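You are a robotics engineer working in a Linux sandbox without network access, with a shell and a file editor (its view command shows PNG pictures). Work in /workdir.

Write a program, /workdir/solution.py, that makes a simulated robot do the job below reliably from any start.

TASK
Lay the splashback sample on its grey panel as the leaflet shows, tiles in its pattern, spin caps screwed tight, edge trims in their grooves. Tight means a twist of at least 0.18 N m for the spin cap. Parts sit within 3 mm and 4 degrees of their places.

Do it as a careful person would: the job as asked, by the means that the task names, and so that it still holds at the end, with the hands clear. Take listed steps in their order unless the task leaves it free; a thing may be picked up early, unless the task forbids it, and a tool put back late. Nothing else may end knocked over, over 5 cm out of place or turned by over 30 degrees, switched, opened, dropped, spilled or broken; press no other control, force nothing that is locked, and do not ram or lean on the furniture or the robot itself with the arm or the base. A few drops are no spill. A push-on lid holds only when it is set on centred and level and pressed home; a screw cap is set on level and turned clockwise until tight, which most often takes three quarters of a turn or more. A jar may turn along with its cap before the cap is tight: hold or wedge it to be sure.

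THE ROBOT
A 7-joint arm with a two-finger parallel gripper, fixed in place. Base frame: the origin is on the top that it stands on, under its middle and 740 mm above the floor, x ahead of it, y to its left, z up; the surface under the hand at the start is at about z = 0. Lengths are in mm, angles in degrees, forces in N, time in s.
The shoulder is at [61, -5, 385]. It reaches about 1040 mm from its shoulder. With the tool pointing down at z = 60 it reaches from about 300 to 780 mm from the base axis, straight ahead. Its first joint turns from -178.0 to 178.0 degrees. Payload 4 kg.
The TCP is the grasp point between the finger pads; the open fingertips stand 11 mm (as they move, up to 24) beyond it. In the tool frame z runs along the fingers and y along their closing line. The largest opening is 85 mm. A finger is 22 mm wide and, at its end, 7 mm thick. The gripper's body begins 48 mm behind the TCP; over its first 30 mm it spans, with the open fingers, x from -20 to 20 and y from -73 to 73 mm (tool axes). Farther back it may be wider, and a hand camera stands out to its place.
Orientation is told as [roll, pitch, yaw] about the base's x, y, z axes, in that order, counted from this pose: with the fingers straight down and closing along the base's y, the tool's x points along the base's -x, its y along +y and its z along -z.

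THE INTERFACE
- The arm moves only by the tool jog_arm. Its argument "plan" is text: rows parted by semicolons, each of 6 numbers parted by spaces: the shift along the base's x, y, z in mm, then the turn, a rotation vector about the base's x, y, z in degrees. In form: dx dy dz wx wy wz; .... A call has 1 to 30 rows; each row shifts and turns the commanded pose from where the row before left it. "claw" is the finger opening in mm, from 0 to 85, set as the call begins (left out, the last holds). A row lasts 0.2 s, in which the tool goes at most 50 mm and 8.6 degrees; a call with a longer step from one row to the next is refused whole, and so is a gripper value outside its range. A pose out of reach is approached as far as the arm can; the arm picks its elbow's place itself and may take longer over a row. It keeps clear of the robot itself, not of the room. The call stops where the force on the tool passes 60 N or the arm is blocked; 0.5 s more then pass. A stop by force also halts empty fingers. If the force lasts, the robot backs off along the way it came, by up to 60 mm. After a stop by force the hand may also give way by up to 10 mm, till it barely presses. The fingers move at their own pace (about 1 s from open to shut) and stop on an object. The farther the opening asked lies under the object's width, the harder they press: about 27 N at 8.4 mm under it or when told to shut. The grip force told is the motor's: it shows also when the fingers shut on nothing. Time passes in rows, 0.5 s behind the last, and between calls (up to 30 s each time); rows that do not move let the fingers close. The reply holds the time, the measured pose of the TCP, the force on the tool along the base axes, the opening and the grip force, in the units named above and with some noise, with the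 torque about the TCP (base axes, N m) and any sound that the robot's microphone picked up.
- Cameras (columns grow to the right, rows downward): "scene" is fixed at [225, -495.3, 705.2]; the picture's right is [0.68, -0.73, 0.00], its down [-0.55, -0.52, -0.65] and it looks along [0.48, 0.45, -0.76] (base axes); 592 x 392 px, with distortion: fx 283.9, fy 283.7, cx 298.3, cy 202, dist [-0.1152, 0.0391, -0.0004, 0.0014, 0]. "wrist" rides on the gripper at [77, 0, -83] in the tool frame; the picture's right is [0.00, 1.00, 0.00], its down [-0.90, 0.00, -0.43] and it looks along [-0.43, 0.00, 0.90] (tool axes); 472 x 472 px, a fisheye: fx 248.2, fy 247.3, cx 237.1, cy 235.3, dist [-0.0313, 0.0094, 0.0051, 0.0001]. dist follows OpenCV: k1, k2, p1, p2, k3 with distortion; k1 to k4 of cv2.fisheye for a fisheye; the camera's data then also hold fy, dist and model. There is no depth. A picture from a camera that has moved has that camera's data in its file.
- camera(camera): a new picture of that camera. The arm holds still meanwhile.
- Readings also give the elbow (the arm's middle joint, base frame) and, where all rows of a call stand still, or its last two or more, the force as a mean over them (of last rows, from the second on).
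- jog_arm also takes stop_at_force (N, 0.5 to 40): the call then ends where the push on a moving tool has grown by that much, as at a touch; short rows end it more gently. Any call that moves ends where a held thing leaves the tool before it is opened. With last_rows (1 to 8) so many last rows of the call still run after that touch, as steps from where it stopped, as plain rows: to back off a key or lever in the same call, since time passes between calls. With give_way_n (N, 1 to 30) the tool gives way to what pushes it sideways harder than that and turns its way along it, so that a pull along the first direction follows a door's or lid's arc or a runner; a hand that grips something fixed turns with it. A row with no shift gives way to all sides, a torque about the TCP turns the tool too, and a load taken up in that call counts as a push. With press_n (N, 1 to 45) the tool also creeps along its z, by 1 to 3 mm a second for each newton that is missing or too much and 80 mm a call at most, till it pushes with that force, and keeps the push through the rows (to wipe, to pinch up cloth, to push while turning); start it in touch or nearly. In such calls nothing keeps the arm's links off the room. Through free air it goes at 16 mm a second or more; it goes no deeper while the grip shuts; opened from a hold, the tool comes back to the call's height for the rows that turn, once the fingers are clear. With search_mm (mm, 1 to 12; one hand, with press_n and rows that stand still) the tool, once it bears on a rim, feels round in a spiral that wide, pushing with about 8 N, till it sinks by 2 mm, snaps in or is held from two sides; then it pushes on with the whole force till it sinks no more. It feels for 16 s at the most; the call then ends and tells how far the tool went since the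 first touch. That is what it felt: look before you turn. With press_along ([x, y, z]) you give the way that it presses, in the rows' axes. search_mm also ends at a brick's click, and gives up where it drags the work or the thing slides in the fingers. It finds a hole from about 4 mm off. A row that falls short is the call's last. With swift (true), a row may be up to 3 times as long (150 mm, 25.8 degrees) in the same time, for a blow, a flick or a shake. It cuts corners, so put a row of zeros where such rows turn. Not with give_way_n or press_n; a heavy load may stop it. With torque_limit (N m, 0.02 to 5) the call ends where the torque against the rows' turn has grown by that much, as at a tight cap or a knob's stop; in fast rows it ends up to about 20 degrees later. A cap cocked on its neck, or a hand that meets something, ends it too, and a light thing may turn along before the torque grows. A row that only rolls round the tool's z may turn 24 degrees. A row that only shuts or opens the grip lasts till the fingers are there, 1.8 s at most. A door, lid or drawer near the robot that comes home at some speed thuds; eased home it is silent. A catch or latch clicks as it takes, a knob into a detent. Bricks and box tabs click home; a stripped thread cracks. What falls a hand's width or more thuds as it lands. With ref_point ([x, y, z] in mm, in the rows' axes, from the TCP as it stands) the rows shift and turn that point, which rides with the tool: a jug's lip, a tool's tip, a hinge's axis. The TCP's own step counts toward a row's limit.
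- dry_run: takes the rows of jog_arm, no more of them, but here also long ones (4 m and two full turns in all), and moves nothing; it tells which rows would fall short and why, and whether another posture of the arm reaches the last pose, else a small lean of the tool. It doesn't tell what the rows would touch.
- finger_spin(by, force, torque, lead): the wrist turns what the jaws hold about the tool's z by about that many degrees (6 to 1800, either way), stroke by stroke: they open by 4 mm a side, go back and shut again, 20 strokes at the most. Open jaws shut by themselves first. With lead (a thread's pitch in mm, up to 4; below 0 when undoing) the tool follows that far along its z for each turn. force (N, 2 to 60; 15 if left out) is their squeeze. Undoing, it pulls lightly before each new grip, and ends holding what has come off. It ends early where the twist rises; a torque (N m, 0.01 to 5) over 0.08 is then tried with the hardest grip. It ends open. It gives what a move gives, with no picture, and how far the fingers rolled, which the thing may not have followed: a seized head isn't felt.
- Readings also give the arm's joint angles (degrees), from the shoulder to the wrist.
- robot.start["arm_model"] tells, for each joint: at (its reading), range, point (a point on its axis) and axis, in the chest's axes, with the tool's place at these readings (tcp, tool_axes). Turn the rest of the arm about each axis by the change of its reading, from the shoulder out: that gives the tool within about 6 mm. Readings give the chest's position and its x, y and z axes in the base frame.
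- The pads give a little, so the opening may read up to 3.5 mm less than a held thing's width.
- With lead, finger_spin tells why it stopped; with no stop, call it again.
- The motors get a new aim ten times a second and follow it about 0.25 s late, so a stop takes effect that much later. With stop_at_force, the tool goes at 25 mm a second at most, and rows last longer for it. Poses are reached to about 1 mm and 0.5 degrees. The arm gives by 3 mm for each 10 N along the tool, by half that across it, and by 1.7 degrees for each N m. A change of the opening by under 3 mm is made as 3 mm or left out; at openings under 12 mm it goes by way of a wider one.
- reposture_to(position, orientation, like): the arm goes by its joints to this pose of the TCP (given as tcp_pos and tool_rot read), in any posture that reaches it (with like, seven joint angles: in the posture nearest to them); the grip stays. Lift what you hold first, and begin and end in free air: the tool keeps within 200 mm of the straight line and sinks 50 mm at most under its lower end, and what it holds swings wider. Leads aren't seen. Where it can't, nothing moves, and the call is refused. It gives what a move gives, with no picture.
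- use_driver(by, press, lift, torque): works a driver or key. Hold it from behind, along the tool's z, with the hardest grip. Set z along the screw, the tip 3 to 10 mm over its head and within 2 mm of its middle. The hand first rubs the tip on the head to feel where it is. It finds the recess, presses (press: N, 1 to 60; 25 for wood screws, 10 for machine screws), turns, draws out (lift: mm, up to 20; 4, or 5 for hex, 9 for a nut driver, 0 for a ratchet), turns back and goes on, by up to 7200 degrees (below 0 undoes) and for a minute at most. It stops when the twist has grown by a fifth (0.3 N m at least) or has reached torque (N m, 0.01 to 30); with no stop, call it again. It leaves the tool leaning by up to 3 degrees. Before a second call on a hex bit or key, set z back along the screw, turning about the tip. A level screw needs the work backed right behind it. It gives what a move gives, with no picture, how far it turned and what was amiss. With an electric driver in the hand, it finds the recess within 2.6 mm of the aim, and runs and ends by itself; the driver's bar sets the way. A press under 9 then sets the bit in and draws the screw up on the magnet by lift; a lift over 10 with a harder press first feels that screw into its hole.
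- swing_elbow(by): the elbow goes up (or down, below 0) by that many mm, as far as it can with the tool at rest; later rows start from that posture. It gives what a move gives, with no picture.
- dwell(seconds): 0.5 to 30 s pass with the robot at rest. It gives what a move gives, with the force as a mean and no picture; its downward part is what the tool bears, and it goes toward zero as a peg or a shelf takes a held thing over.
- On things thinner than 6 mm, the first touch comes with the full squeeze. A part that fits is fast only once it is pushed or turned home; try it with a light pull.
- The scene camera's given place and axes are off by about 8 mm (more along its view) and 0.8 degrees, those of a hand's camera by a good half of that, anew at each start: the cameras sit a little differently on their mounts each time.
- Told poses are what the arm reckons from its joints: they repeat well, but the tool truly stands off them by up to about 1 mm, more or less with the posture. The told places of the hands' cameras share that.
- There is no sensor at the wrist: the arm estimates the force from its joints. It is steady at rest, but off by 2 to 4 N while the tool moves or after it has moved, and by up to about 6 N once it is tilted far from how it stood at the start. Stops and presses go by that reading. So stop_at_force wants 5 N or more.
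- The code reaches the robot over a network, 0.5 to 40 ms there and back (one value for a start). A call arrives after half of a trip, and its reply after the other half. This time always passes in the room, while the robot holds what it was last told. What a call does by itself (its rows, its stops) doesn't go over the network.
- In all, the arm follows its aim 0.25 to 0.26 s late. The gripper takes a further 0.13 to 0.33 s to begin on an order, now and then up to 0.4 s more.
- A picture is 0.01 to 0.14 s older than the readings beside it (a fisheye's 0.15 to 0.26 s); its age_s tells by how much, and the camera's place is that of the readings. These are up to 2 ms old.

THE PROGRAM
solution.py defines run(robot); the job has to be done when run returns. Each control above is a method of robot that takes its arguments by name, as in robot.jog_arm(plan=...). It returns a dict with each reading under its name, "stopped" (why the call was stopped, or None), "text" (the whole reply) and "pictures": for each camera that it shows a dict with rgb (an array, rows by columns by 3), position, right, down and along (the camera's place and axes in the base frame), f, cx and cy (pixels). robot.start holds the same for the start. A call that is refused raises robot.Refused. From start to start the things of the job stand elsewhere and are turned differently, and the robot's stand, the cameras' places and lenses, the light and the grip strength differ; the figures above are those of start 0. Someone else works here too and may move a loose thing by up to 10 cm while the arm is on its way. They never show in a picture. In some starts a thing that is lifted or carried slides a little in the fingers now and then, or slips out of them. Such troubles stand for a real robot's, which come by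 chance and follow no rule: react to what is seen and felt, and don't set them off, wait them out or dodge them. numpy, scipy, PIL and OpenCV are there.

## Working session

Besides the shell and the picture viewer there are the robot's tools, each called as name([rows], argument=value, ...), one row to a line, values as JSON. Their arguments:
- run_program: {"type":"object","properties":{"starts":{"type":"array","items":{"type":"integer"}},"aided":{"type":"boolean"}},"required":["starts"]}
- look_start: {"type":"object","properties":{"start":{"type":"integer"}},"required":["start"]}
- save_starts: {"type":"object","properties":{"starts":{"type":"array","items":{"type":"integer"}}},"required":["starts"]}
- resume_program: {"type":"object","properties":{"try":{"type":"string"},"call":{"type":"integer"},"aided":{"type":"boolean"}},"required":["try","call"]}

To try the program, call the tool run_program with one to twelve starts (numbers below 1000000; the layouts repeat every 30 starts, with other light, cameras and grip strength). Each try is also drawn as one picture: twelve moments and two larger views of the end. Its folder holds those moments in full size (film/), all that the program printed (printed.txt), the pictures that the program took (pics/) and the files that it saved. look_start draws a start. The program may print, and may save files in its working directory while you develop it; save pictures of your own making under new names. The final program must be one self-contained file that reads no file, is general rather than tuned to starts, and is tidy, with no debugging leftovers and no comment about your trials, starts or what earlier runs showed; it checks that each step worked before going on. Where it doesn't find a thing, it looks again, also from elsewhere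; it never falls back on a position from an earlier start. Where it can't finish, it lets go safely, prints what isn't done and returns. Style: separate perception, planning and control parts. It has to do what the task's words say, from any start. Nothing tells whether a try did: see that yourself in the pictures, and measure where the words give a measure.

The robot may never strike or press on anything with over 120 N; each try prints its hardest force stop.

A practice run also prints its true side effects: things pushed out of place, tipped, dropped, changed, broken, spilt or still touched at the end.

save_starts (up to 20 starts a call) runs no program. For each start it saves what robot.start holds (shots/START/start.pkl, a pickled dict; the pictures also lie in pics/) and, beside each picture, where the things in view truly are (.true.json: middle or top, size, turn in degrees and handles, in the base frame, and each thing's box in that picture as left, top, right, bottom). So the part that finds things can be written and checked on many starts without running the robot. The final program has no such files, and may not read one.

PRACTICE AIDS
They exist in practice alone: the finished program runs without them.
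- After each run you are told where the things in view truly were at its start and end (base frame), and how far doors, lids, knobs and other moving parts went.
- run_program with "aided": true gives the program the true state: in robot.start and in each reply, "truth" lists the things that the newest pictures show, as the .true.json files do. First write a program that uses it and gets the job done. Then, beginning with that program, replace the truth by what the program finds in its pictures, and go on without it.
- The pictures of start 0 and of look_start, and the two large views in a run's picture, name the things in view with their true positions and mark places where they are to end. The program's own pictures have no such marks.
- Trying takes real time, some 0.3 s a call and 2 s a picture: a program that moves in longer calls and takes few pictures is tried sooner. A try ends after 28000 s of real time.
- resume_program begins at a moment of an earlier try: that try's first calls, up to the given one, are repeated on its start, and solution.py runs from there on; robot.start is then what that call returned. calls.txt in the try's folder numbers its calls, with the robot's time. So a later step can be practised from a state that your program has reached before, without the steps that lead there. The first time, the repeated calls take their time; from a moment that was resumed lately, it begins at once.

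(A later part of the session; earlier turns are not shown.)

```bash
cd /workdir && cat src/k_kin.py src/l_route.py src/m_grasp.py
```

```text
class Kinematics:
    """Joint angles for tool poses, one answer for each place of the elbow and flip of the wrist."""
    SWIVELS = np.array([0, 15, -15, 30, -30, 45, -45, 60, -60, 75, -75], float)
    MAST = np.array([-55.0, 172.0])        # the upright pole on the robot's own foot plate

    def __init__(self, start):
        model, chest = start["arm_model"], np.array(start["chest position"])
        self.axes, self.points = unit(model["axis"]), np.array(model["point"]) + chest
        self.at, self.limits = np.array(model["at"]), np.array(model["range"])
        self.tool = pose(np.array(model["tcp"]) + chest, np.array(model["tool_axes"]).T)
        tool, joints = self.forward(np.zeros((1, 7)))
        self.shoulder = np.r_[joints[0, 0, :2], joints[0, 1, 2]]
        self.upper, self.fore, self.hand = np.diff(np.r_[joints[0, [1, 3, 5], 2], tool[0, 2, 3]])

    def forward(self, q):
        """Tool poses and a point on each joint for the rows of joint angles q."""
        R, p, joints = np.tile(np.eye(3), (len(q), 1, 1)), np.zeros((len(q), 3)), []
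        for axis, point, change in zip(self.axes, self.points, (q - self.at).T):
            joints.append(R @ point + p)
            R = R @ Rotation.from_rotvec(np.outer(change, axis), degrees=True).as_matrix()
            p = joints[-1] - R @ point
        T = np.tile(np.eye(4), (len(q), 1, 1))
        T[:, :3, :3], T[:, :3, 3] = R @ self.tool[:3, :3], R @ self.tool[:3, 3] + p
        return T, np.stack(joints, 1)

    def links(self, q):
        """Points along the middle of the arm, from above the shoulder to the flange."""
        joints = self.forward(q)[1][:, [1, 3, 5, 6]]
        share = np.array([0.25, 0.5, 0.75, 1])[:, None]
        return (joints[:, :-1, None] * (1 - share) + joints[:, 1:, None] * share).reshape(len(q), -1, 3)[:, 1:]

    def _solve(self, wrist, R, swivel, flip):
        reach = np.linalg.norm(wrist - self.shoulder, axis=1)
        line = unit(wrist - self.shoulder)
        side = unit(np.cross(Z, line))
        rise = np.arccos(np.clip((self.upper ** 2 + reach ** 2 - self.fore ** 2) / (2 * self.upper * reach), -1, 1))
        out = np.cos(swivel)[:, None] * np.cross(line, side) + np.sin(swivel)[:, None] * side
        upper = np.cos(rise)[:, None] * line + np.sin(rise)[:, None] * out
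        fore = unit(line * reach[:, None] - upper * self.upper)
        ahead = np.where(np.sum(upper[:, :2] * line[:, :2], 1) < 0, -1, 1)
        q1, q2 = np.arctan2(ahead * upper[:, 1], ahead * upper[:, 0]), ahead * np.arccos(upper[:, 2])
        arm = Rotation.from_euler("ZY", np.c_[q1, q2])
        local = arm.inv().apply(fore)
        q3, q4 = np.arctan2(local[:, 1], local[:, 0]), np.arccos(np.clip(local[:, 2], -1, 1))
        W = (arm * Rotation.from_euler("ZY", np.c_[q3, q4])).inv().as_matrix() @ R @ turn(Z, 180)
        q5, q6 = np.arctan2(flip * W[:, 1, 2], flip * W[:, 0, 2]), flip * np.arccos(np.clip(W[:, 2, 2], -1, 1))
        q7 = np.arctan2(flip * W[:, 2, 1], -flip * W[:, 2, 0])
        return np.degrees(np.c_[q1, q2, -q3, q4, -q5, q6, -q7])

    def postures(self, tools):
        """Joint angles (poses, choices, 7) and the strain of each, which is infinite where out of reach."""
        tools, choices = np.reshape(tools, (-1, 4, 4)), 2 * len(self.SWIVELS)
        T = np.repeat(tools, choices, 0)
        swivel = np.tile(np.radians(self.SWIVELS), 2 * len(tools))
        flip = np.tile(np.repeat([1, -1], len(self.SWIVELS)), len(tools))
        wrist = T[:, :3, 3] - self.hand * T[:, :3, 2]
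        q = self._solve(wrist, T[:, :3, :3], swivel, flip)
        q = self._solve(2 * wrist - self.forward(q)[1][:, 5], T[:, :3, :3], swivel, flip)
        room = np.minimum(q - self.limits[:, 0], self.limits[:, 1] - q)
        strain = np.sum(np.clip(1 - room / [30, 20, 30, 6, 35, 20, 35], 0, None) ** 2, 1) * 4
        wrist_freedom = np.hypot(np.sin(np.radians(q[:, 5])), 0.4 * np.cos(np.radians(q[:, 4])))
        strain += 8 * np.clip(1 - wrist_freedom / 0.45, 0, None) ** 2 + 2 * np.clip(1 - np.abs(q[:, 1]) / 15, 0, None)
        strain += 1.3 * np.abs(swivel) + 0.5 * (flip < 0) + np.clip(1 - q[:, 3] / 25, 0, None) * 3
        strain[np.any(room < [5, 5, 5, 1, 8, 4, 8], 1) | (q[:, 3] < 10)] = np.inf
        mast = np.linalg.norm(self.links(q)[..., :2] - self.MAST, axis=2).min(1)
        strain += np.where(mast < 110, np.inf, 2 * np.clip((170 - mast) / 60, 0, None) ** 2)
        return q.reshape(-1, choices, 7), strain.reshape(-1, choices)



@functools.lru_cache(None)
def hand_points(gap, step):
    boxes = hand_boxes(gap)
    return np.concatenate([box.surface(step if box.high[2] > -15 else 2.5 * step) for box in boxes])


ARM_RADIUS = 65.0
JOINT_COST = np.array([1, 1, 1.5, 1, 1.5, 1.5, 0.7]) / 200


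class Router:
    """Finds postures for tool poses, and ways between them that keep clear of the room."""

    def __init__(self, kinematics, room):
        self.kinematics, self.room = kinematics, room

    def options(self, tools, near):
        """For each tool pose its cheapest posture, coming from the joint angles `near`, and the cost."""
        q, strain = self.kinematics.postures(tools)
        cost = strain + np.abs(q - near) @ JOINT_COST
        pick = np.arange(len(q)), cost.argmin(1)
        return q[pick], cost[pick]

    def clearances(self, q, body):
        """For each row of joint angles, the clearance of the arm and of the points `body` on its tool."""
        obstacles, tall = self.room.obstacles(), self.room.tall_things()
        for tool, link in zip(self.kinematics.forward(q)[0], self.kinematics.links(q)):
            yield min(clearance(apply(tool, body), obstacles), clearance(link, tall, 100) - ARM_RADIUS)

    def _clear(self, way, body):
        """Whether the way keeps its distance from all things; near its ends it may be as close as the ends are."""
        q = np.concatenate([np.linspace(a, b, int(np.abs(b - a).max() / 3) + 2) for a, b in zip(way, way[1:])])
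        first, last = self.clearances(q[[0, -1]], body)
        steps = np.arange(len(q))
        needed = np.minimum(22, np.minimum(first - 2 + 2 * steps, last - 2 + 2 * steps[::-1]))
        order = np.argsort(steps % 4, kind="stable")
        return all(gap >= least for gap, least in zip(self.clearances(q[order], body), needed[order]))

    def _via(self, q, height, radius=None):
        """A posture near q with the tool at least so high, and upright at that distance from the base if one is given; as a list."""
        T = self.kinematics.forward(q[None])[0][0]
        if not radius and T[2, 3] >= height:
            return []
        T = shifted(T, Z * max(0, height - T[2, 3]))
        if radius:
            T = pointing_down(unit(T[:3, 3] * (1, 1, 0)) * radius + Z * T[2, 3], np.degrees(np.arctan2(-T[0, 1], T[1, 1])))
        found, cost = self.options(T, q)
        return [found[0]] if np.isfinite(cost[0]) else []

    def _ways(self, a, b):
        yield [a, b]
        for shares, radii in (((), [None]), ((0.5,), (400, 480)), ((0, 1), [400]), ((0, 0.5, 1), (400, 340, 480))):
            for height, radius in itertools.product((110, 160, 230, 320, 400), radii):
                middle = [q for share in shares for q in self._via(a + (b - a) * share, height, radius)]
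                yield [a] + self._via(a, height) + middle + self._via(b, height) + [b]

    def route(self, a, b, body):
        """Postures that lead from a to b in short legs, or None."""
        for way in self._ways(a, b):
            if self._clear(way, body):
                legs = [(p, q) for p, q in zip(way, way[1:]) if np.abs(q - p).max() > 0.01]
                return [stop for p, q in legs for stop in np.linspace(p, q, int(np.abs(q - p)[:6].max() / 70) + 2)[1:]]
        return None

    def viewpoints(self, point, height, near, body, yaws=None):
        """Postures that put the camera about `height` over the point, with the tool near one of the yaws; the best first."""
        outward = unit((point - self.kinematics.shoulder) * (1, 1, 0))
        tools, penalty = [], []
        for turned, rise, out, lean in itertools.product(range(-150, 181, 30), (0, 50, 110), (0, 70, -70, 150), (0, 20)):
            yaw = turned + (yaws[0] if yaws else 0)
            R = turn(np.cross(Z, outward), lean) @ turn(Z, yaw) @ TOOL_DOWN
            tools.append(pose(point + Z * (height + rise) + outward * out - R @ CAMERA, R))
            off = min(abs((yaw - wanted + 180) % 360 - 180) for wanted in yaws or [yaw])
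            penalty.append(rise / 35 + abs(out) / 50 + lean / 12 + off / 25)
        q, cost = self.options(np.array(tools), near)
        cost += penalty
        return (q[k] for k in np.argsort(cost) if np.isfinite(cost[k]) and next(self.clearances(q[k, None], body)) >= 22)


Grasp = collections.namedtuple("Grasp", "H width cost exact")       # H is the tool's pose in the part's frame
Stop = collections.namedtuple("Stop", "tool way posture opening")   # `way` leads from the tool's pose to that of the posture
Transfer = collections.namedtuple("Transfer", "part grasp pick place goal target cost")
SLIGHT, STEEP = (0, -10, 10, -20, 20, -32, 32), (-44, 44, -52, 52, -60, 60)


def grasp_family(frames, width, spots, leans, exact=False):
    """Grasps that close along y of a frame and come from its z side, leaning about the closing line.

    A spot is (shift along x, depth of the pads' lowest corner under the frame, cost). Only the
    exact grasps serve to fit a part into the sample; the others serve to turn it over.
    """
    for F, flip, lean, (shift, depth, cost) in itertools.product(frames, (0, 180), leans, spots):
        R = turn(Z, flip) @ turn(Y, lean) @ TOOL_DOWN
        reach = (depth - 11 * abs(R[2, 0])) / -R[2, 2]
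        yield Grasp(F @ pose(X * shift + R[:, 2] * (reach - fingertip(width)), R), width, cost + abs(shift) / 20, exact)


def blindness(shape, H):
    """A cost for holding a part so that the camera sees it at a grazing angle, or sees neither of its ends."""
    eye, axis = apply(H, CAMERA), H[:3, :3] @ CAMERA_AXIS
    elevation = np.degrees(np.arcsin(unit(eye - shape.middle)[2]))
    end = np.array([np.sign(H[0, 0]) * shape.points[:, 0].max(), 0, shape.points[:, 2].max()])
    return max(0, 45 - elevation) / 8 + 2.0 * (unit(end - eye) @ axis < np.cos(np.radians(49)))


@functools.lru_cache(None)
def grasps_of(shape):
    on_side, over = pose(R=turn(Y, 90)), pose(R=turn(X, 180))
    if shape is POST:
        straight, diagonal = ([flat_pose(0, 0, 31, yaw + a) for a in (0, 90)] for yaw in (0, 45))
        lying = [flat_pose(0, 0, 27, yaw) @ on_side for yaw in range(0, 360, 90)]
        families = [grasp_family(diagonal, 12.5, [(0, 12, 0)], SLIGHT + (-45, 45), True),
                    grasp_family(straight, 14, [(0, 12, 0.8)], SLIGHT + (-45, 45), True),
                    grasp_family(lying, 14, [(0, 7, 0), (-4, 5.5, 1), (4, 7, 1)], STEEP + (-32, 32))]
    elif shape is CAP:
        standing = [flat_pose(0, 0, 15, yaw) for yaw in range(0, 180, 15)]
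        around = [pose(shape.middle, turn(Z, yaw) @ turn(Y, a)) for yaw in range(0, 180, 30) for a in range(0, 360, 15) if yaw == 0 or a % 90 == 45]
        families = [grasp_family(standing, 27.3, [(0, 8, 0), (0, 4, 0.5)], SLIGHT, True),
                    grasp_family(around, 27.3, [(0, 4, 0), (0, 1, 1)], [0])]
    elif shape is TILE:
        spots = [(shift, depth, cost) for shift in (0, -14, 14, -28, 28) for depth, cost in ((7.5, 0), (5.5, 0.3))]
        families = [grasp_family([pose(Z * TILE_HEIGHT)], 50, spots, SLIGHT, True),
                    grasp_family([pose(Z * TILE_HEIGHT), over], 50, [(shift, 8, 0.5) for shift in (0, -20, 20, -36, 36)], STEEP + (-32, 32))]
    else:
        shifts = (0, -15, 15, -30, 30, -45, 45)
        sides = [pose((0, 0, TRIM_HEIGHT / 2), turn(X, a)) for a in (90, -90)]
        families = [grasp_family([pose(Z * TRIM_HEIGHT)], 12, [(shift, 8, 0) for shift in shifts], SLIGHT, True),
                    grasp_family([pose(Z * TRIM_HEIGHT), pose(Z * TONGUE) @ over], 12, [(shift, 13, 0.5) for shift in shifts], (-20, 20, -32, 32, -44, 44)),
                    grasp_family(sides, TRIM_HEIGHT, [(shift, 4.5, 0) for shift in shifts], (-20, 20, -32, 32, -44, 44))]
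    grasps = []
    for grasp in itertools.chain(*families):
        points = apply(inverse(grasp.H), shape.points)
        if all(box.distance(points).min() > 5 for box in hand_boxes(grasp.width)[-5:]):
            grasps.append(grasp._replace(cost=grasp.cost + grasp.exact * blindness(shape, grasp.H)))
    return grasps


def lookalikes(shape, T):
    """The poses in which a part looks just as it does at T."""
    step = 90 if shape is POST else 15 if shape is CAP else 180
    return [T @ flat_pose(0, 0, 0, yaw) for yaw in range(0, 360, step)]


def lean_of(tools):
    return np.degrees(np.arccos(np.clip(-tools[..., 2, 2], -1, 1)))


class Goal:
    """Where a part may be set down: poses with their costs, and the height from which it comes down.

    The fingertips stay above `floor`, so the part may have to be let go a little above its target.
    A goal with no slot is just a place to put the part down, to be taken again with another grasp.
    """

    def __init__(self, targets, rise, floor=0.0, slot=None):
        self.targets, self.costs = np.reshape([T for T, _ in targets], (-1, 4, 4)), np.array([cost for _, cost in targets])
        self.rise, self.floor, self.slot = rise, floor, slot

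    def tools(self, targets, grasp):
        tools = targets @ grasp.H
        tips = Box.CORNERS * (11, grasp.width / 2 + 7.3, 0) + Z * fingertip(grasp.width)
        tools[..., 2, 3] = np.maximum(tools[..., 2, 3], self.floor - np.min(tools[..., 2, :3] @ tips.T, -1))
        return tools


class Slot:
    """A place in the sample, for a part of some kind; `local` is its pose on the panel.

    `entry` is the height above it at which the part first meets the sample. `cell` is a tile's column and row.
    """

    def __init__(self, name, kind, local, entry, cell=(0, 0)):
        self.name, self.kind, self.local, self.entry, self.cell = name, kind, local, entry, cell
        self.shape = KIT[kind][0]
        # A trim hides its groove, so it is sighted from beside it. A cap is in when it rests on its thread.
        self.aside = pose(unit(local[:3, 3] * (1, 1, 0)).round() * 14 * ("trim" in kind))
        self.slack = 22.0 if kind == "cap" else 2.7
        self.tries = [(0, 0, 0), (0, 0, 0.3), (0, 0, -0.3), (0, 0, 0)] if "trim" in kind else \
            [(0.3 * cell[0], 0.3 * cell[1], 0)] + [(x, y, 0) for x, y in ((0, 0), (0.8, 0), (-0.8, 0), (0, 0.8), (0, -0.8))]

    def goal(self, panel):
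        """Where the arm cannot stand upright, a near tile is let go with its outer edge raised."""
        hinge, row = pose(Y * 25), self.cell[1]
        targets = [(T, tip / 3) for tip in ((0, 4, 8, 12, 16) if row < 0 else (0,))
                   for T in lookalikes(self.shape, panel @ self.local @ hinge @ pose(R=turn(X, -tip)) @ inverse(hinge))]
        return Goal(targets, self.entry + 25, panel[2, 3] + TILE_HEIGHT + 0.5 if row else 0.0, self)

    def offset(self, T, panel):
        """How far a part at the pose T is off this place: shift and rotation vector in the place's axes."""
        local = inverse(panel @ self.local) @ T
        return min((difference(np.eye(4), like) for like in lookalikes(self.shape, local)), key=lambda d: np.linalg.norm(d[3:]))

    def holds(self, T, panel, lenience=1.0):
        """Whether a part at the pose T sits well in this place."""
        d = self.offset(T, panel)
        return np.linalg.norm(d[:3]) < 2.6 * lenience and np.linalg.norm(d[3:5 if self.shape is CAP else 6]) < 3.5 * lenience

    def within_reach(self, T, panel):
        """Whether a part at the pose T gets into this place without being lifted: a cap by turning, a tile by pushing."""
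        d = self.offset(T, panel)
        if self.shape is CAP:
            return np.hypot(*d[:2]) < 3.5 and d[2] < self.slack and np.hypot(*d[3:5]) < 12
        if self.shape is TILE:
            return np.hypot(*d[:2]) < 14 and abs(d[2]) < 1.5 and np.hypot(*d[3:5]) < 2 and abs(d[5]) < 12
        return self.holds(T, panel)


def slots_for(pattern):
    """All places, in the leaflet's order."""
    columns, rows = {0: "centre", -1: "left", 1: "right"}, {0: "middle", 1: "far", -1: "near"}
    corners = {f"{rows[np.sign(y)]} {columns[np.sign(x)]}": (x, y) for x, y in POCKETS}
    standing = POST_HEIGHT - POCKET_DEPTH
    return [Slot(f"{name} post", "post", pose((*at, -POCKET_DEPTH)), POCKET_DEPTH) for name, at in corners.items()] \
        + [Slot(f"{rows[j]} {columns[i]} tile", pattern[i, j], pose((*PITCH * (i, j), 0)), standing, (i, j)) for j in rows for i in columns] \
        + [Slot(f"{name} cap", "cap", pose((*at, TILE_HEIGHT)), standing - TILE_HEIGHT) for name, at in corners.items()] \
        + [Slot("long trim", "long trim", pose((*LONG_GROOVE, -TONGUE)), TILE_HEIGHT)] \
        + [Slot(f"{columns[np.sign(x)]} trim", "short trim", flat_pose(x, y, -TONGUE, 90), TILE_HEIGHT) for x, y in SHORT_GROOVES]
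```

```bash
cd /workdir && cat src/n_plan.py src/p_arm.py src/x_exp.py src/z_run.py; cat e5.py mk.sh tr.sh ed.py
```

```text
PICK_RISE, EASY, REGRASP = 50.0, 9.0, 4.0       # the last two are costs: of a plain transfer, and of putting a part down on the way
ON_END = (turn(Y, 90), turn(Y, -90))


class Planner:
    """Chooses how to take a part so that it can also be set down where it has to go."""

    def __init__(self, router):
        self.router, self.kinematics, self.room = router, router.kinematics, router.room

    def plausible(self, tools):
        """A quick test of tool poses: the wrist is within reach and well above the table, and the jaws are not on edge."""
        wrist = tools[:, :3, 3] - self.kinematics.hand * tools[:, :3, 2]
        reach = np.linalg.norm(wrist - self.kinematics.shoulder, axis=1)
        return (wrist[:, 2] > 150) & (tools[:, 2, 2] < -0.1) & (np.abs(tools[:, 2, 1]) < 0.55) \
            & (reach > 225) & (reach < self.kinematics.upper + self.kinematics.fore)

    def reach(self, tools, ways, near):
        """For each tool pose the cost of getting there from the end of its way, and the posture at that end."""
        cost, postures, usable = np.full(len(tools), np.inf), np.zeros((len(tools), 7)), self.plausible(tools)
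        if usable.any():
            ends = tools.copy()
            ends[:, :3, 3] += ways
            (low, low_strain), (high, high_strain) = (self.kinematics.postures(T[usable]) for T in (tools, ends))
            travel = np.abs(high - np.broadcast_to(near, postures.shape)[usable, None]) @ JOINT_COST
            total = np.maximum(low_strain, high_strain) + travel + (np.abs(high - low).max(2) / 25) ** 3
            pick = np.arange(len(total)), total.argmin(1)
            links = self.kinematics.links(np.r_[low[pick], high[pick]])
            room = np.min([box.distance(links).min(1) for box in self.room.furniture()], 0).reshape(2, -1).min(0)
            cost[usable], postures[usable] = np.where(room > ARM_RADIUS + 20, total[pick], np.inf), high[pick]
        return cost, postures

    @staticmethod
    def ways(tools, rise, tall):
        """The hand comes down in the plane of its pads; to a part that stands on end it comes along its fingers."""
        ways = Z - tools[:, :3, 1] * tools[:, 2, 1, None]
        return np.where(np.reshape(tall, (-1, 1)), -tools[:, :3, 2] * 70, ways * rise / np.maximum(ways[:, 2:], 0.5))

    def stop(self, part, width, tool, way, posture, extras, least):
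        """The stop with the widest opening, by one of the extras, that leaves the hand room, and its cost; None if there is no room."""
        obstacles = self.room.obstacles(part)
        for extra in extras:
            opening = min(85, round(width + extra))
            points = apply(tool, np.r_[hand_points(opening, 5.0), hand_points(round(width), 8.0)])
            tips = points[:, 2] < tool[2, 3] + 5
            room = min(clearance(points[tips] if tips.any() else points, obstacles, 5),
                       *(clearance(points[~tips] + way * share, obstacles, 9) - 4 for share in (0, 0.5, 1)))
            if room >= least:
                return Stop(tool, way, posture, opening), (5 - room) / 5 + (extras[0] - extra) / 12
        return None, np.inf

    def picks(self, part, T, near, grasps=None):
        """The ways to take the part from the pose T, as (cost, grasp, stop)."""
        grasps = grasps or grasps_of(part.shape)
        tools = T @ np.array([grasp.H for grasp in grasps])
        ways = self.ways(tools, PICK_RISE, part.shape.stands_tall(T))
        costs, postures = self.reach(tools, ways, near)
        found = []
        for n in np.flatnonzero(np.isfinite(costs)):
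            stop, tightness = self.stop(part, grasps[n].width, tools[n], ways[n], postures[n], (22, 12, 7), 1.0)
            tried = sum(np.all(np.less(apart(grasps[n].H, other.H), (10, 15))) for other in part.tried)
            found += [(costs[n] + lean_of(tools[n]) / 20 + tightness + grasps[n].cost + 1.5 * tried, grasps[n], stop)] if stop else []
        return found

    def transfers(self, part, picks, goal, count=1):
        """The cheapest few transfers to different targets of the goal that begin with one of the picks."""
        picks = [pick for pick in picks if pick[1].exact or not goal.slot]
        if not picks or not len(goal.targets):
            return []
        tools = np.concatenate([goal.tools(goal.targets, grasp) for _, grasp, _ in picks])
        which, where = np.divmod(np.arange(len(tools)), len(goal.targets))
        drop = tools[:, 2, 3] - np.concatenate([goal.targets @ grasp.H for _, grasp, _ in picks])[:, 2, 3]
        costs = np.array([cost for cost, _, _ in picks])[which] + goal.costs[where] + drop / 3 + lean_of(tools) / (10 if goal.slot else 20)
        likely = [n for n in np.argsort(costs + 1e3 * ~self.plausible(tools))[:1500]]
        tools, which, where = tools[likely], which[likely], where[likely]
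        ways = self.ways(tools, goal.rise, np.array([part.shape.stands_tall(T) for T in goal.targets])[where])
        extra, postures = self.reach(tools, ways, np.array([stop.posture for _, _, stop in picks])[which])
        costs, best = costs[likely] + extra, {}
        for n in np.argsort(costs)[:min(200, np.isfinite(costs).sum())]:
            if sum(other.cost <= costs[n] for other in best.values()) >= count:
                break
            if where[n] not in best or costs[n] < best[where[n]].cost:
                _, grasp, pick = picks[which[n]]
                place, tightness = self.stop(part, grasp.width, tools[n], ways[n], postures[n], (10, 6) if goal.slot else (16, 8), 0.2)
                if place and (where[n] not in best or costs[n] + tightness < best[where[n]].cost):
                    best[where[n]] = Transfer(part, grasp, pick, place, goal, goal.targets[where[n]], costs[n] + tightness)
        return sorted(best.values(), key=lambda transfer: transfer.cost)[:count]

    def parking(self, part, turns):
        """A goal of free level places at a handy distance, with the part turned in one of the given ways."""
        heights, shape, targets = self.room.heights(part), part.shape, []
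        spots = apply(self.room.leaflet, lattice(range(-450, 451, 25), range(-375, -24, 25), [0]))
        handy, count = (570, 7) if shape.stands_tall(pose(R=turns[0])) else (480, 4)
        costs = np.abs(np.hypot(*spots[:, :2].T) - handy) / 80 + np.linalg.norm(spots - part.middle, axis=1) / 500
        for R, yaw in itertools.product(turns, range(0, 360, 30)):
            R = turn(Z, yaw + yaw_of(self.room.leaflet)) @ R
            bounds = Box(pose(R=R), np.ptp(shape.points, axis=0) / 2)
            chosen = []
            for margin in (40, 20):
                under = heights(spots[:, None] + bounds.grown(margin * (np.abs(R[2]) < 0.5)).surface(9.0))
                level = (np.ptp(under, axis=1) < 0.5) & (under[:, 0] <= TRAY_TOP)
                for n in np.flatnonzero(level)[np.argsort(costs[level])]:
                    if len(chosen) < count and all(np.linalg.norm(spots[n] - spots[m]) > 70 for m in chosen):
                        chosen.append(n)
                        targets.append((shape.resting(R, *spots[n, :2], under[n, 0]), costs[n] + (40 - margin) / 20))
        return Goal(targets, PICK_RISE)

    def unloading(self, part, grasp, here):
        """A goal at which a part can be put down as it is held: upright, or else so that it sinks as little as can be."""
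        hanging = [turn(Y, lean) @ TOOL_DOWN @ grasp.H[:3, :3].T for lean in range(-70, 71, 10)]
        hanging.sort(key=lambda R: (R @ part.shape.middle)[2] - np.min(part.shape.points @ R[2]) - 20 * R[2, 2])
        goals = (self.parking(part, [R]) for R in [np.eye(3)] + hanging)
        return next((goal for goal in goals if self.transfers(part, [(0, grasp, here)], goal)), None)

    def retaking(self, part, targets, near):
        """For each pose of a trim that stands on end, a rough cost of taking it by its middle for the groove."""
        holds = np.array([grasp.H for grasp in grasp_family([pose(Z * TRIM_HEIGHT)], 12, [(0, 8, 0)], (-20, 20))])
        tools = (targets[:, None] @ holds).reshape(-1, 4, 4)
        return self.reach(tools, self.ways(tools, 0, True), near)[0].reshape(-1, len(holds)).min(1, initial=50)

    def direct(self, part, T, goal, near):
        exact = [grasp for grasp in grasps_of(part.shape) if grasp.exact]
        return next(iter(self.transfers(part, self.picks(part, T, near, exact), goal)), None)

    def next_transfer(self, part, goal, near):
        """The transfer that brings the part to the goal or, if that is awkward, to where it can be taken better; None if there is none."""
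        best = self.direct(part, part.T, goal, near)
        if best and best.cost < EASY:
            return best
        picks, is_trim = self.picks(part, part.T, near), part.shape in (SHORT_TRIM, LONG_TRIM)
        for turns in ([np.eye(3)], ON_END) if is_trim else ([np.eye(3)],):
            places = self.parking(part, turns)
            if turns is ON_END:
                places.costs += self.retaking(part, places.targets, near)
            for step in self.transfers(part, picks, places, 6 if turns is ON_END else 2):
                then = self.direct(part, step.target, goal, step.place.posture)
                cost = REGRASP * (1 + is_trim) + 0.3 * step.cost + then.cost if then else np.inf
                if cost < (best.cost if best else np.inf):
                    best = step._replace(cost=cost)
        halfway = [ON_END] if part.T[2, 2] < -0.5 else []       # upside down: a quarter turn comes first
        for turns in halfway + [[resting_turn(part.T)]]:        # or it is just brought into the open
            best = best or next(iter(self.transfers(part, picks, self.parking(part, turns))), None)
        return best

    def choose(self, parts, goal, near):
        """The next transfer of the one of the parts that is the easiest to bring to the goal; None if there is none."""
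        direct = [plan for part in parts for plan in [self.direct(part, part.T, goal, near)] if plan]
        best = min(direct, key=lambda plan: plan.cost, default=None)
        plans = (self.next_transfer(part, goal, near) for part in ([best.part] if best else parts))
        return next(filter(None, plans), None)

    def strokes(self, cap, near):
        """How to turn a cap that will sit at the pose `cap`: the stop at which each stroke begins, and the stroke's angle."""
        options = list(itertools.product(grasp_family([pose(Z * CAP_HEIGHT)], 27.3, [(0, 13, 0)], (0, -8, 8, -16, 16, -24, 24, -32, 32, -40, 40)),
                                         range(0, 180, 15), (120, 90, 60)))
        tools = np.array([[cap @ flat_pose(0, 0, 0, yaw - sweep * share) @ grasp.H for share in (0, 0, 0.33, 0.67, 1)] for grasp, yaw, sweep in options])
        tools[:, 0, 2, 3] += PICK_RISE
        q, strain = (a.reshape(tools.shape[:2] + a.shape[1:]) for a in self.kinematics.postures(tools))
        jumps = np.abs(np.diff(q, axis=1)) / (25, 25, 25, 25, 35, 25, 65)
        total = strain.max(1) + np.sum(jumps.max(3) ** 3, 1) + np.abs(q[:, 0] - near) @ JOINT_COST
        costs = total.min(1) + lean_of(tools[:, 1]) / 5 + np.array([(120 - sweep) / 40 for _, _, sweep in options])
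        for n in np.argsort(costs)[:np.isfinite(costs).sum()]:
            posture, on_post = q[n, 0, total[n].argmin()], [part for part in self.room.parts if np.hypot(*(part.T - cap)[:2, 3]) < 6]
            stops = [self.stop(on_post, 27.3, tool, Z * PICK_RISE, posture, (10,), 2.0)[0] for tool in tools[n, 1:]]
            if all(stops):
                return stops[0], options[n][2]
        return None, 0

    def push(self, part, point, direction, run_up, near):
        """The stop from which the shut fingertips, moved by run_up along the level direction, just reach the point; None if there is none."""
        heading, options = np.degrees(np.arctan2(direction[1], direction[0])), []
        for yaw, ahead, aside in itertools.product((0, 90, 180, 270), (0, -15, -30, 15), (0, -15, 15, -30, 30, -45, 45)):
            R = turn(Z, heading) @ turn(Y, -ahead) @ turn(X, aside) @ turn(Z, yaw) @ TOOL_DOWN
            points = hand_points(0, 2.0) @ R.T
            points = points[points[:, 2] < points[:, 2].min() + TILE_HEIGHT - 2.5]
            front = points[points @ direction > np.max(points @ direction) - 0.3].mean(0)
            options.append(pose(point - direction * run_up - np.r_[front[:2], points[:, 2].min()], R))
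        tools = np.array(options)
        costs, postures = self.reach(tools, Z * PICK_RISE, near)
        costs += lean_of(tools) / 8
        for n in np.argsort(costs)[:np.isfinite(costs).sum()]:
            stop, _ = self.stop(None, 0, tools[n], Z * PICK_RISE, postures[n], (0,), 1.0)
            if stop and self.kinematics.postures(shifted(stop.tool, direction * run_up))[1].min() < np.inf:
                return stop
        return None


# ========================================================================= control

class Trouble(Exception):
    """A step did not go as planned."""


class Arm:
    """The robot's controls. `aim` is the commanded pose, to which the rows of a jog add.

    `part` is what the hand holds and `grasp` how; every move checks that it is still there.
    """

    def __init__(self, robot, router):
        self.robot, self.router, self.state = robot, router, robot.start
        self.aim, self.optics = self.tool, Optics()
        self.part = self.grasp = None

    @property
    def tool(self):
        return pose(self.state["tcp_pos"], Rotation.from_euler("xyz", self.state["tool_rot"], degrees=True).as_matrix() @ TOOL_DOWN)

    @property
    def joints(self):
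        return np.array(self.state["joint angles"], float)

    @property
    def gap(self):
        return float(np.clip(self.state["finger_gap"], 0, 85))

    @property
    def body(self):
        """Points on the hand and on what it holds, in the tool frame."""
        hand = hand_points(round(self.gap), 11.0)
        return np.r_[hand, apply(inverse(self.grasp.H), self.part.shape.points[::3])] if self.part else hand

    def command(self, name, **arguments):
        """Run a control; returns why it was stopped, or None."""
        self.state = getattr(self.robot, name)(**arguments)
        if self.state["stopped"]:
            self.aim = self.tool
        if self.part and self.gap < self.grasp.width - 4:
            self.part = None
            raise Trouble("the part slipped out of the fingers")
        return self.state["stopped"]

    def follow(self, poses, step=20.0, turn_step=6.0, **options):
        """Move through the poses in straight lines, by at most so much a row; returns why it was stopped, or None."""
        rows = []
        for a, b in zip([self.aim] + poses, poses):
            distance, angle = apart(a, b)
            count = int(max(distance / step, angle / turn_step) + 0.999) or 1
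            rows += [(difference(a, b) / count, between(a, b, (k + 1) / count)) for k in range(count)]
        for first in range(0, len(rows), 30):
            batch = rows[first:first + 30]
            self.aim = batch[-1][1]
            stopped = self.command("jog_arm", plan=";".join(" ".join("%.3f" % v for v in row) for row, _ in batch), **options)
            if stopped:
                return stopped
        return None

    def move(self, *poses, step=15.0):
        if self.follow(list(poses), step):
            raise Trouble("the hand was stopped")

    def home_in(self, T):
        """Come down to the pose T, always by the same way, so that the joints' lag can be made up for."""
        aim = T
        for _ in range(4):
            self.move(nudged(aim, np.array([2, 2, 7, 0, 0, 1.0])), shifted(aim, Z * 5), aim, step=4.0)
            error = difference(self.tool, T)
            if np.linalg.norm(error[:2]) < 0.25 and abs(error[5]) < 0.15:
                return
            aim = nudged(aim, error)

    def feel(self, way, force=7.0, step=3.0):
        """Move along the way; returns whether the tool met something. A stop counts if a second push gets no farther."""
        end, stopped_at = shifted(self.aim, way), None
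        while self.follow([end], step, stop_at_force=force):
            if stopped_at is not None and apart(stopped_at, self.tool)[0] < 2:
                return True
            stopped_at = self.tool
        return False

    def wiggle_in(self, width):
        """Press down and feel round in a spiral till the held part sinks; then take the pressure off."""
        self.command("jog_arm", plan="0 0 0 0 0 0;0 0 0 0 0 0", press_n=12.0, search_mm=width, press_along=[0, 0, -1])
        self.aim = self.tool

    def grip(self, gap):
        self.follow([self.aim], claw=float(np.clip(gap, 0, 85)))

    def let_go(self, gap):
        self.part = None
        self.grip(gap)

    def travel(self, postures):
        """Go by the joints to the first of the postures to which there is a clear way."""
        for goal in itertools.islice(postures, 5):
            route = self.router.route(self.joints, goal, self.body)
            try:
                for q in route or []:
                    self.aim = self.router.kinematics.forward(q[None])[0][0]
                    angles = Rotation.from_matrix(self.aim[:3, :3] @ TOOL_DOWN).as_euler("xyz", degrees=True)
                    if self.command("reposture_to", position=self.aim[:3, 3].tolist(), orientation=angles.tolist(), like=q.tolist()):
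                        raise Trouble("the arm was stopped on its way")
            except self.robot.Refused:
                self.aim = self.tool
                continue
            if route is not None:
                return
        raise Trouble("there is no clear way")

    def look(self):
        self.command("dwell", seconds=0.5)
        return View(self.robot.camera(camera="wrist")["pictures"]["wrist"], self.tool, round(self.gap), self.optics)

    def look_at(self, point, height, yaws=None):
        self.travel(self.router.viewpoints(np.array(point, float), height, self.joints, self.body, yaws))
        return self.look()

import re, pickle, time, traceback, base64, zlib
LOG=[]; TAG=['']; OUT=open('trace.txt','w'); NCALL=[0]
def trace(*a):
    print('#',*[('%.2f'%x if isinstance(x,(float,np.floating)) else x) for x in a],file=OUT,flush=True)
def look(self):
    self.command("dwell", seconds=0.5)
    o=self.robot.camera(camera="wrist"); NCALL[0]+=1
    LOG.append(dict(pic=o['pictures']['wrist'],state={k:v for k,v in self.state.items() if k not in('pictures','truth')},tag=TAG[0],truth=o.get('truth'),call=NCALL[0]))
    print('   pic',len(LOG)-1,file=OUT)
    return View(o["pictures"]["wrist"], self.tool, round(self.gap), self.optics)
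Arm.look=look
_command=Arm.command
def command(self,name,**k):
    NCALL[0]+=1
    try: r=_command(self,name,**k)
    except self.robot.Refused as e:
        print('   REFUSED',name,np.round(k.get('position',0)),np.round(k.get('like',0)),e,file=OUT); raise
    s=self.state; extra=[l for l in s['text'].split('\n') if l.split(':')[0].strip() not in ('t','tcp_pos','tool_rot','force','torque','finger_gap','grip_force','joint angles','elbow','chest position','chest axes','')]
    if name!='dwell' or 'heard' in s['text']: print('  ',NCALL[0],name[:4],s['t'],s['tcp_pos'],s['tool_rot'],'F',s['force'],'M',s['torque'][2],'g',s['finger_gap'],s['grip_force'],np.round(s['joint angles']).astype(int).tolist() if name[0]=='r' else '',{a:b for a,b in k.items() if a not in('plan','position','orientation','like')} or '',r or '',re.sub(r'joints allow.*?\]|mean force.*?\]|the commanded pose.*?got\.?','',' '.join(extra))[:420],file=OUT,flush=True)
    return r
Arm.command=command
np.set_printoptions(precision=2,suppress=True,linewidth=170)
def snap(job):
    r=job.room
    return dict(panel=r.panel,leaflet=r.leaflet,trays=[T for _,T in r.trays],parts=[(p.kind,p.T,p.score,p.slot and p.slot.name) for p in r.parts],mount=job.arm.optics.mount,grey=job.arm.optics.grey,kinds=[s.kind for s in job.slots],call=NCALL[0],aim=job.arm.aim)
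PAT={(-1, -1): 'green', (-1, 0): 'cream', (-1, 1): 'blue', (0, -1): 'cream', (0, 0): 'blue', (0, 1): 'green', (1, -1): 'blue', (1, 0): 'green', (1, 1): 'cream'}
def restore(job,S):
    r=job.room; r.panel,r.leaflet,r.unexplored=S['panel'],S['leaflet'],0.0; r.trays=list(zip((TILE_TRAY,PARTS_TRAY),S['trays'])); job.slots=slots_for(PAT)
    job.arm.optics.mount,job.arm.optics.grey=S['mount'],S['grey']; job.arm.aim=S['aim']; NCALL[0]=S['call']; r.parts=[]
    for k,T,sc,sl in S['parts']:
        p=Part(k,T,sc); p.slot=next((s for s in job.slots if s.name==sl),None); r.parts.append(p)
SNAPS={}
def dump(job):
    pickle.dump(dict(log=LOG,snaps=SNAPS,**snap(job)),open('log.pkl','wb'))

def true_near(p,name=""):
    name="tile" if name in COLOURS else name
    tr=LOG[-1].get('truth') or []
    c=[t for t in tr if name in t['name']]
    if not c: return None
    t=min(c,key=lambda t:np.linalg.norm(np.array(t['centre'])-p)); return 'T%s y%d t%d'%(t['centre'],t['yaw'],t['tilt']) if np.linalg.norm(np.array(t['centre'])-p)<60 else None
def resumed(robot,call=None):
    st=dict(robot.start); st.update(SNAP['start'])
    class P:
        start=st; Refused=robot.Refused
        def __getattr__(s,n): return getattr(robot,n)
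    if 'tcp_pos' not in st: st.update({k:v for k,v in robot.dwell(seconds=0.5).items() if k!='pictures'})
    job=Job(P()); restore(job,SNAP)
    if call: job.arm.aim=job.arm.tool; NCALL[0]=call
    return job
def mark(job,slot):
    name=slot.name if slot else 'end'; TAG[0]=name; SNAPS.setdefault(name,snap(job)); SNAPS[NCALL[0]]=snap(job); trace('=====',name,NCALL[0])
def main(robot,job=None):
    try:
        if job: job.assemble()
        else:
            job=Job(robot); TAG[0]='high'; job.find_work(); TAG[0]='cal'; job.calibrate(); TAG[0]='survey'; job.survey(); job.assemble()
    except Trouble as t: print('Giving up',t); trace('GIVING UP',t)
    except Exception: traceback.print_exc(file=OUT); print(traceback.format_exc()[-200:])
    try: job.finish()
    except Exception: traceback.print_exc(file=OUT); print(traceback.format_exc()[-200:])
    dump(job)


def run(robot):
    job = Job(robot)
    try:
        job.work()
    except Trouble as trouble:
        print(f"Giving up: {trouble}.")
    job.finish()
def run(robot): main(robot)
#!/bin/bash
cd /workdir; cat src/[a-w]_*.py src/x_exp.py $1 > solution.py; python3 -c "import ast;ast.parse(open('solution.py').read())"
#!/bin/bash
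# tr.sh run start : the trace without moves
grep -h "^#\|REFUSED\|Error" /workdir/runs/$1_start$2/trace.txt | grep -v "${3:-^# sight\|^# panel\|^# truth}" | cut -c3-${4:-170}
def sub(f,a,b):
    f='/workdir/src/'+f; s=open(f).read(); assert s.count(a)==1,(f,a,s.count(a)); open(f,'w').write(s.replace(a,b))
def cut(f,a,b,new):
    f='/workdir/src/'+f; s=open(f).read(); i=s.index(a); j=s.index(b,i+1) if b else len(s); open(f,'w').write(s[:i]+new+s[j:])
```

```bash
cd /workdir && cat dev.py && for s in 26 0; do echo "== $s"; ./tr.sh 014 $s "^# sight\|^# panel\|^# truth\|^# stroke\|^# cap \|^# pick\|^# plan\|^# inserted" 130 | head -90; done
```

```text
import glob,pickle,json,time,sys
from util import rd,save,mont,bright,grid,cam,Cam,load
exec(''.join(open(f).read() for f in sorted(glob.glob('/workdir/src/[a-w]_*.py'))))
np.set_printoptions(precision=2,suppress=True,linewidth=170)
def toolT(s): return pose(s['tcp_pos'],Rotation.from_euler('xyz',s['tool_rot'],degrees=True).as_matrix()@TOOL_DOWN)
def mkview(l,o): return View(l['pic'],toolT(l['state']),round(min(85,l['state']['finger_gap'])),o)
NOM=pose([77.2,0,-83.1],np.array([[0,1,0],[-0.9027,0,-0.4303],[-0.4303,0,0.9027]]).T)
def fview(path,gap=85,mount=np.eye(4)):
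    d=json.load(open(path+'.json')); d['rgb']=rd(path+'.png'); o=Optics(); o.mount=mount; v=View(d,np.eye(4),gap,o); return View(d,v.told@inverse(NOM),gap,o)
def draw(view,items,k=3,crop=None,g=0.7,pad=25):
    im=cv2.resize(bright(view.rgb.astype(np.uint8),g),None,fx=k,fy=k,interpolation=cv2.INTER_CUBIC); allp=[]
    for shape,T in items:
        e=shape.visible(inverse(T)[:3,:3]@view.pose[:3,3]+inverse(T)[:3,3]); p=view.project(apply(T,e[:,0])); allp.append(p)
        for u in (p+0.5)*k-0.5:
            if 0<=u[0]<im.shape[1]-1 and 0<=u[1]<im.shape[0]-1: im[int(round(u[1])),int(round(u[0]))]=(0,255,0) if k<5 else (0,255,0); cv2.circle(im,(int(round(u[0])),int(round(u[1]))),1 if k>4 else 0,(0,255,0),-1)
    if crop:
        c=(np.mean([allp[0].min(0),allp[0].max(0)],0)*k).astype(int) if len(allp[0]) else np.array([236*k]*2); h=crop*k//2
        im=cv2.copyMakeBorder(im,h,h,h,h,0); c=np.clip(c,0,472*k-1); im=im[c[1]:c[1]+2*h,c[0]:c[0]+2*h]
    return im
def ortho(view,T,x,y,res):
    a,b=np.meshgrid(np.arange(x[0],x[1],res),np.arange(y[1],y[0],-res))
    return np.clip(cv2.remap(view.rgb,view.project(apply(T,np.stack([a,b,0*a],-1))).astype(np.float32),None,cv2.INTER_CUBIC),0,255).astype(np.uint8)
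def getrun(s,run=None):
    d=sorted(glob.glob(f'/workdir/runs/{run or "*"}_start{s}/log.pkl'))[-1]; R=pickle.load(open(d,'rb'))
    o=R['optics']=Optics(); o.mount=R.get('mount',np.eye(4)); R['views']=[mkview(l,o) for l in R['log']]
    for v,l in zip(R['views'],R['log']): v.tag=l['tag']
    if 'grey' in R: o.grey=R['grey']
    elif 'panel' in R: o.grey=chroma(shade([v for v in R['views'] if v.tag=='cal'],apply(R['panel'],lattice(range(-140,141,10),range(-70,71,10),[0]))))
    return R
def truth(s):
    out={}
    for c in ('scene','wrist'):
        for t in json.load(open(f'/workdir/shots/{s%30}/pics/000_{c}.true.json'))['things']: out[(t['name'],tuple(t['centre']))]=t
    return list(out.values())
def mosaic(V,T,x,y,res):
    a,b=np.meshgrid(np.arange(x[0],x[1],res),np.arange(y[1],y[0],-res)); P=apply(T,np.stack([a,b,0*a],-1)); out=np.zeros(a.shape+(3,),np.uint8); best=np.full(a.shape,1e9)
    for v in V:
        px=v.project(P).astype(np.float32); d=np.linalg.norm(P-v.pose[:3,3],axis=-1)+1e6*(cv2.remap(v.clear,px,None,cv2.INTER_LINEAR)<0.99); m=d<best; best[m]=d[m]
        out[m]=np.clip(cv2.remap(v.rgb,px,None,cv2.INTER_CUBIC),0,255)[m]
    return out
def jobat(run,s,key):
    R=pickle.load(open(f'/workdir/runs/{run}_start{s}/log.pkl','rb')); S=R['snaps'][key] if key is not None else R
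    st=pickle.load(open(f'/workdir/shots/{int(s)%30}/start.pkl','rb'))
    class P: start=st
    job=Job(P()); r=job.room; r.panel,r.leaflet,r.unexplored=S['panel'],S['leaflet'],0.0; r.trays=list(zip((TILE_TRAY,PARTS_TRAY),S['trays']))
    job.slots=slots_for({(-1, -1): 'green', (-1, 0): 'cream', (-1, 1): 'blue', (0, -1): 'cream', (0, 0): 'blue', (0, 1): 'green', (1, -1): 'blue', (1, 0): 'green', (1, 1): 'cream'})
    job.arm.optics.mount,job.arm.optics.grey=S['mount'],S['grey']
    for k,T,sc,sl in S['parts']:
        p=Part(k,T,sc); p.slot=next((x for x in job.slots if x.name==sl),None); r.parts.append(p)
    job.log=R['log']; job.view=lambda i: mkview(R['log'][i],job.arm.optics)
    return job
def trace(*a): print('#',*[('%.2f'%x if isinstance(x,(float,np.floating)) else x) for x in a])
== 26
calibrate 0.72 [ 0.97 -0.23 -0.65  0.11  0.11  0.2 ] [360.36  42.36  24.  ] -43.11
survey {}
===== far left post 52
RESULT far left post 0.47 [-0.16  0.04  0.    0.    0.   -0.16] [340.46  98.11  40.5 ] T[341.0, 98.0, 40.0] y-43 t0
===== far left post 91
===== far right post 91
RESULT far right post 0.50 [ 0.2  -0.19  0.    0.    0.    0.67] [416.46  26.64  40.5 ] T[417.0, 27.0, 40.0] y47 t0
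===== far right post 130
===== near left post 130
RESULT near left post 0.44 [-0.33  0.46  0.    0.   -0.   -0.55] [303.85  58.86  40.5 ] T[304.0, 59.0, 40.0] y137 t0
===== near left post 175
===== near right post 175
put down post [ 427.81 -252.92   13.  ] T[428.0, -253.0, 32.0] y36 t91
===== near right post 206
put down post [ 409.78 -235.15   21.5 ] T[403.0, -237.0, 45.0] y-75 t18
===== near right post 242
TROUBLE the post is no longer where it was
===== near right post 250
===== near right post 259
TROUBLE the part slipped out of the fingers
===== near right post 274
===== near right post 292
RESULT near right post 0.42 [ 0.51 -0.11  0.   -0.   -0.    1.31] [379.67 -13.13  40.5 ] T[380.0, -13.0, 40.0] y-43 t0
===== near right post 328
===== middle centre tile 328
TROUBLE the part slipped out of the fingers
===== middle centre tile 343
===== middle centre tile 361
RESULT middle centre tile 0.55 [ 0.84  0.58  0.    0.    0.   -0.33] [360.67  42.39  29.  ] T[361.0, 43.0, 29.0] y137 t0
===== middle centre tile 404
===== middle left tile 404
RESULT middle left tile 0.73 [ 0.4  -0.07 -0.42  1.03 -0.7   0.25] [284.15 113.12  28.58] T[284.0, 113.0, 29.0] y-43 t0
===== middle left tile 440
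===== middle right tile 440
TROUBLE the fingers did not shut on the tile
===== middle right tile 452
===== middle right tile 461
RESULT middle right tile 0.69 [-0.64 -0.05  0.   -0.    0.   -0.62] [435.31 -28.05  29.  ] T[435.0, -28.0, 29.0] y-44 t0
===== middle right tile 500
===== far centre tile 500
RESULT far centre tile 0.62 [-0.54 -0.12  0.   -0.   -0.    0.18] [396.36  82.06  29.  ] T[396.0, 82.0, 29.0] y137 t0
===== far centre tile 548
===== far left tile 548
RESULT far left tile 0.71 [ 0.52  0.01  0.    0.   -0.   -0.67] [321.16 152.7   29.  ] T[321.0, 153.0, 29.0] y-44 t0
===== far left tile 583
===== far right tile 583
RESULT far right tile 0.70 [ 1.08  0.7   0.    0.   -0.    0.01] [473.69  10.88  29.  ] T[474.0, 11.0, 29.0] y-43 t0
===== far right tile 620
nudge 0 [1.08 1.07] 0.00
RESULT far right tile 0.68 [-0.81  0.57  0.    0.    0.    0.28] [472.26  12.04  29.  ] T[472.0, 12.0, 29.0] y-43 t0
===== near centre tile 634
TROUBLE there is no clear way
===== near centre tile 648
put down cream [217.93 384.3   14.  ] T[219.0, 385.0, 35.0] y-46 t1
===== near centre tile 675
RESULT near centre tile 0.74 [ 0.54 -0.55  0.    0.   -0.    0.54] [323.07   2.7   29.  ] T[323.0, 3.0, 29.0] y138 t0
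===== near centre tile 709
===== near left tile 709
RESULT near left tile 0.69 [0.88 0.35 0.   0.   0.   0.36] [248.12  73.91  29.  ] T[248.0, 74.0, 29.0] y-43 t0
===== near left tile 749
===== near right tile 749
TROUBLE no tile was found that can be taken
===== near right tile 749
OUT near left tile [  4.8    3.04   8.94 -11.4    5.61  -0.49]
===== near left tile 767
TROUBLE the fingers did not shut on the tile
===== near left tile 778
OUT far left tile [-1.64  2.03 -7.44  3.15  0.45 -0.68]
===== far left tile 796
TROUBLE the fingers did not shut on the tile
===== far left tile 813
===== far left tile 831
TROUBLE the fingers did not shut on the tile
===== far left tile 845
===== far left tile 863
TROUBLE no tile was found that can be taken
===== far left tile 863
===== far left tile 881
TROUBLE the fingers did not shut on the tile
===== far left tile 895
OUT far centre tile [ 3.67  0.01  0.   -0.   -0.    0.11]
===== far centre tile 913
TROUBLE the tile cannot be taken as planned
===== far centre tile 920
===== far centre tile 938
TROUBLE no tile was found that can be taken
===== far centre tile 938
===== far centre tile 956
===== far left tile 956
===== near left tile 956
== 0
calibrate 0.70 [ 3.   -2.21 -0.26  0.06  0.23  0.22] [260.11 118.45  24.  ] -80.51
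survey {}
===== far left post 53
RESULT far left post 0.50 [-0.1  -0.53  0.   -0.   -0.   -0.23] [278.17 173.17  40.5 ] T[278.0, 174.0, 40.0] y99 t0
===== far left post 92
===== far right post 92
RESULT far right post 0.58 [ 0.43 -0.53  0.    0.   -0.    0.89] [295.56  70.53  40.5 ] T[296.0, 71.0, 40.0] y-80 t0
===== far right post 127
===== near left post 127
RESULT near left post 0.60 [ 0.67  0.61  0.    0.   -0.   -0.56] [226.65 164.05  40.5 ] T[226.0, 164.0, 40.0] y10 t0
===== near left post 167
===== near right post 167
TROUBLE the part slipped out of the fingers
===== near right post 187
===== near right post 205
RESULT near right post 0.62 [ 0.04 -0.4   0.   -0.    0.    1.59] [242.66  62.55  40.5 ] T[243.0, 62.0, 40.0] y-169 t0
===== near right post 243
===== middle centre tile 243
RESULT middle centre tile 0.64 [-0.2  -0.06  0.    0.    0.   -0.26] [260.91 117.81  29.  ] T[261.0, 118.0, 29.0] y-81 t0
===== middle centre tile 281
===== middle left tile 281
RESULT middle left tile 0.62 [-0.62 -0.51  0.   -0.    0.   -0.17] [243.25 220.83  29.  ] T[243.0, 221.0, 29.0] y-81 t0
===== middle left tile 318
===== middle right tile 318
RESULT middle right tile 0.74 [ 0.1  -0.02  0.    0.    0.    0.01] [278.12  15.38  29.  ] T[278.0, 15.0, 29.0] y-81 t0
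===== middle right tile 357
===== far centre tile 357
RESULT far centre tile 0.60 [-0.41  1.    0.   -0.    0.   -0.19] [314.72 126.61  29.  ] T[315.0, 127.0, 29.0] y-81 t0
===== far centre tile 396
nudge 1 [1.17 0.84] 0.00
RESULT far centre tile 0.80 [ 0.2  -0.37  0.   -0.    0.    0.18] [313.65 126.63  29.  ] T[314.0, 127.0, 29.0] y-80 t0
===== far left tile 412
TROUBLE the part slipped out of the fingers
===== far left tile 430
===== far left tile 448
nudge 0 [1.35 5.59] 0.00
RESULT far left tile 0.75 [ 0.09 -0.82  0.    0.    0.    2.65] [295.36 229.19  29.  ] T[296.0, 229.0, 29.0] y-78 t0
nudge 0 [-1.3   1.01] 0.00
RESULT far left tile 0.68 [ 0.76 -0.55  0.   -0.    0.    1.16] [295.67 228.61  29.  ] T[296.0, 228.0, 29.0] y-79 t0
===== far right tile 476
TROUBLE the fingers did not shut on the long trim
===== far right tile 487
===== far right tile 505
RESULT far right tile 0.56 [ 0.16  0.78  0.   -0.    0.    0.29] [331.7   23.91  29.  ] T[332.0, 25.0, 29.0] y100 t0
===== far right tile 541
nudge 1 [0.52 1.03] 0.00
RESULT far right tile 0.78 [-0.33 -0.89  0.   -0.   -0.   -0.49] [330.08  24.29  29.  ] T[330.0, 25.0, 29.0] y99 t0
===== near centre tile 556
RESULT near centre tile 0.85 [ 0.09 -0.33 -0.95  0.97  0.44 -0.09] [207.2  110.23  28.05] T[207.0, 109.0, 29.0] y-81 t0
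===== near centre tile 597
===== near left tile 597
RESULT near left tile 0.70 [-1.37 -0.62  0.   -0.    0.    0.69] [189.6  212.58  29.  ] T[190.0, 213.0, 29.0] y-80 t0
===== near left tile 635
nudge 0 [1.06 1.66] 0.00
RESULT near left tile 0.72 [ 0.49 -0.75  0.   -0.   -0.    0.02] [190.11 210.36  29.  ] T[190.0, 211.0, 29.0] y-80 t0
===== near right tile 650
TROUBLE the part slipped out of the fingers
===== near right tile 662
OUT near left tile [ 4.8   4.07 10.   -0.    0.   -0.24]
===== near left tile 680
TROUBLE no tile was found that can be taken
===== near left tile 680
===== near left tile 698
TROUBLE no tile was found that can be taken
===== near left tile 698
===== near left tile 716
TROUBLE the fingers did not shut on the tile
===== near left tile 732
OUT far right tile [ 1.16 -0.02 -3.49  1.2   0.03 -0.48]
===== far right tile 750
TROUBLE the fingers did not shut on the tile
===== far right tile 773
===== far right tile 793
TROUBLE the fingers did not shut on the tile
===== far right tile 809
===== far right tile 829
TROUBLE the fingers did not shut on the tile
===== far right tile 842
===== far right tile 864
TROUBLE the fingers did not shut on the tile
===== far right tile 885
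===== far right tile 903
TROUBLE no tile was found that can be taken
===== far right tile 903
===== far right tile 921
===== near left tile 921
TROUBLE the fingers did not shut on the tile
===== near left tile 932
OUT far right tile [ 1.34  0.11 -3.98  1.05 -0.25 -0.56]
===== far right tile 950
```

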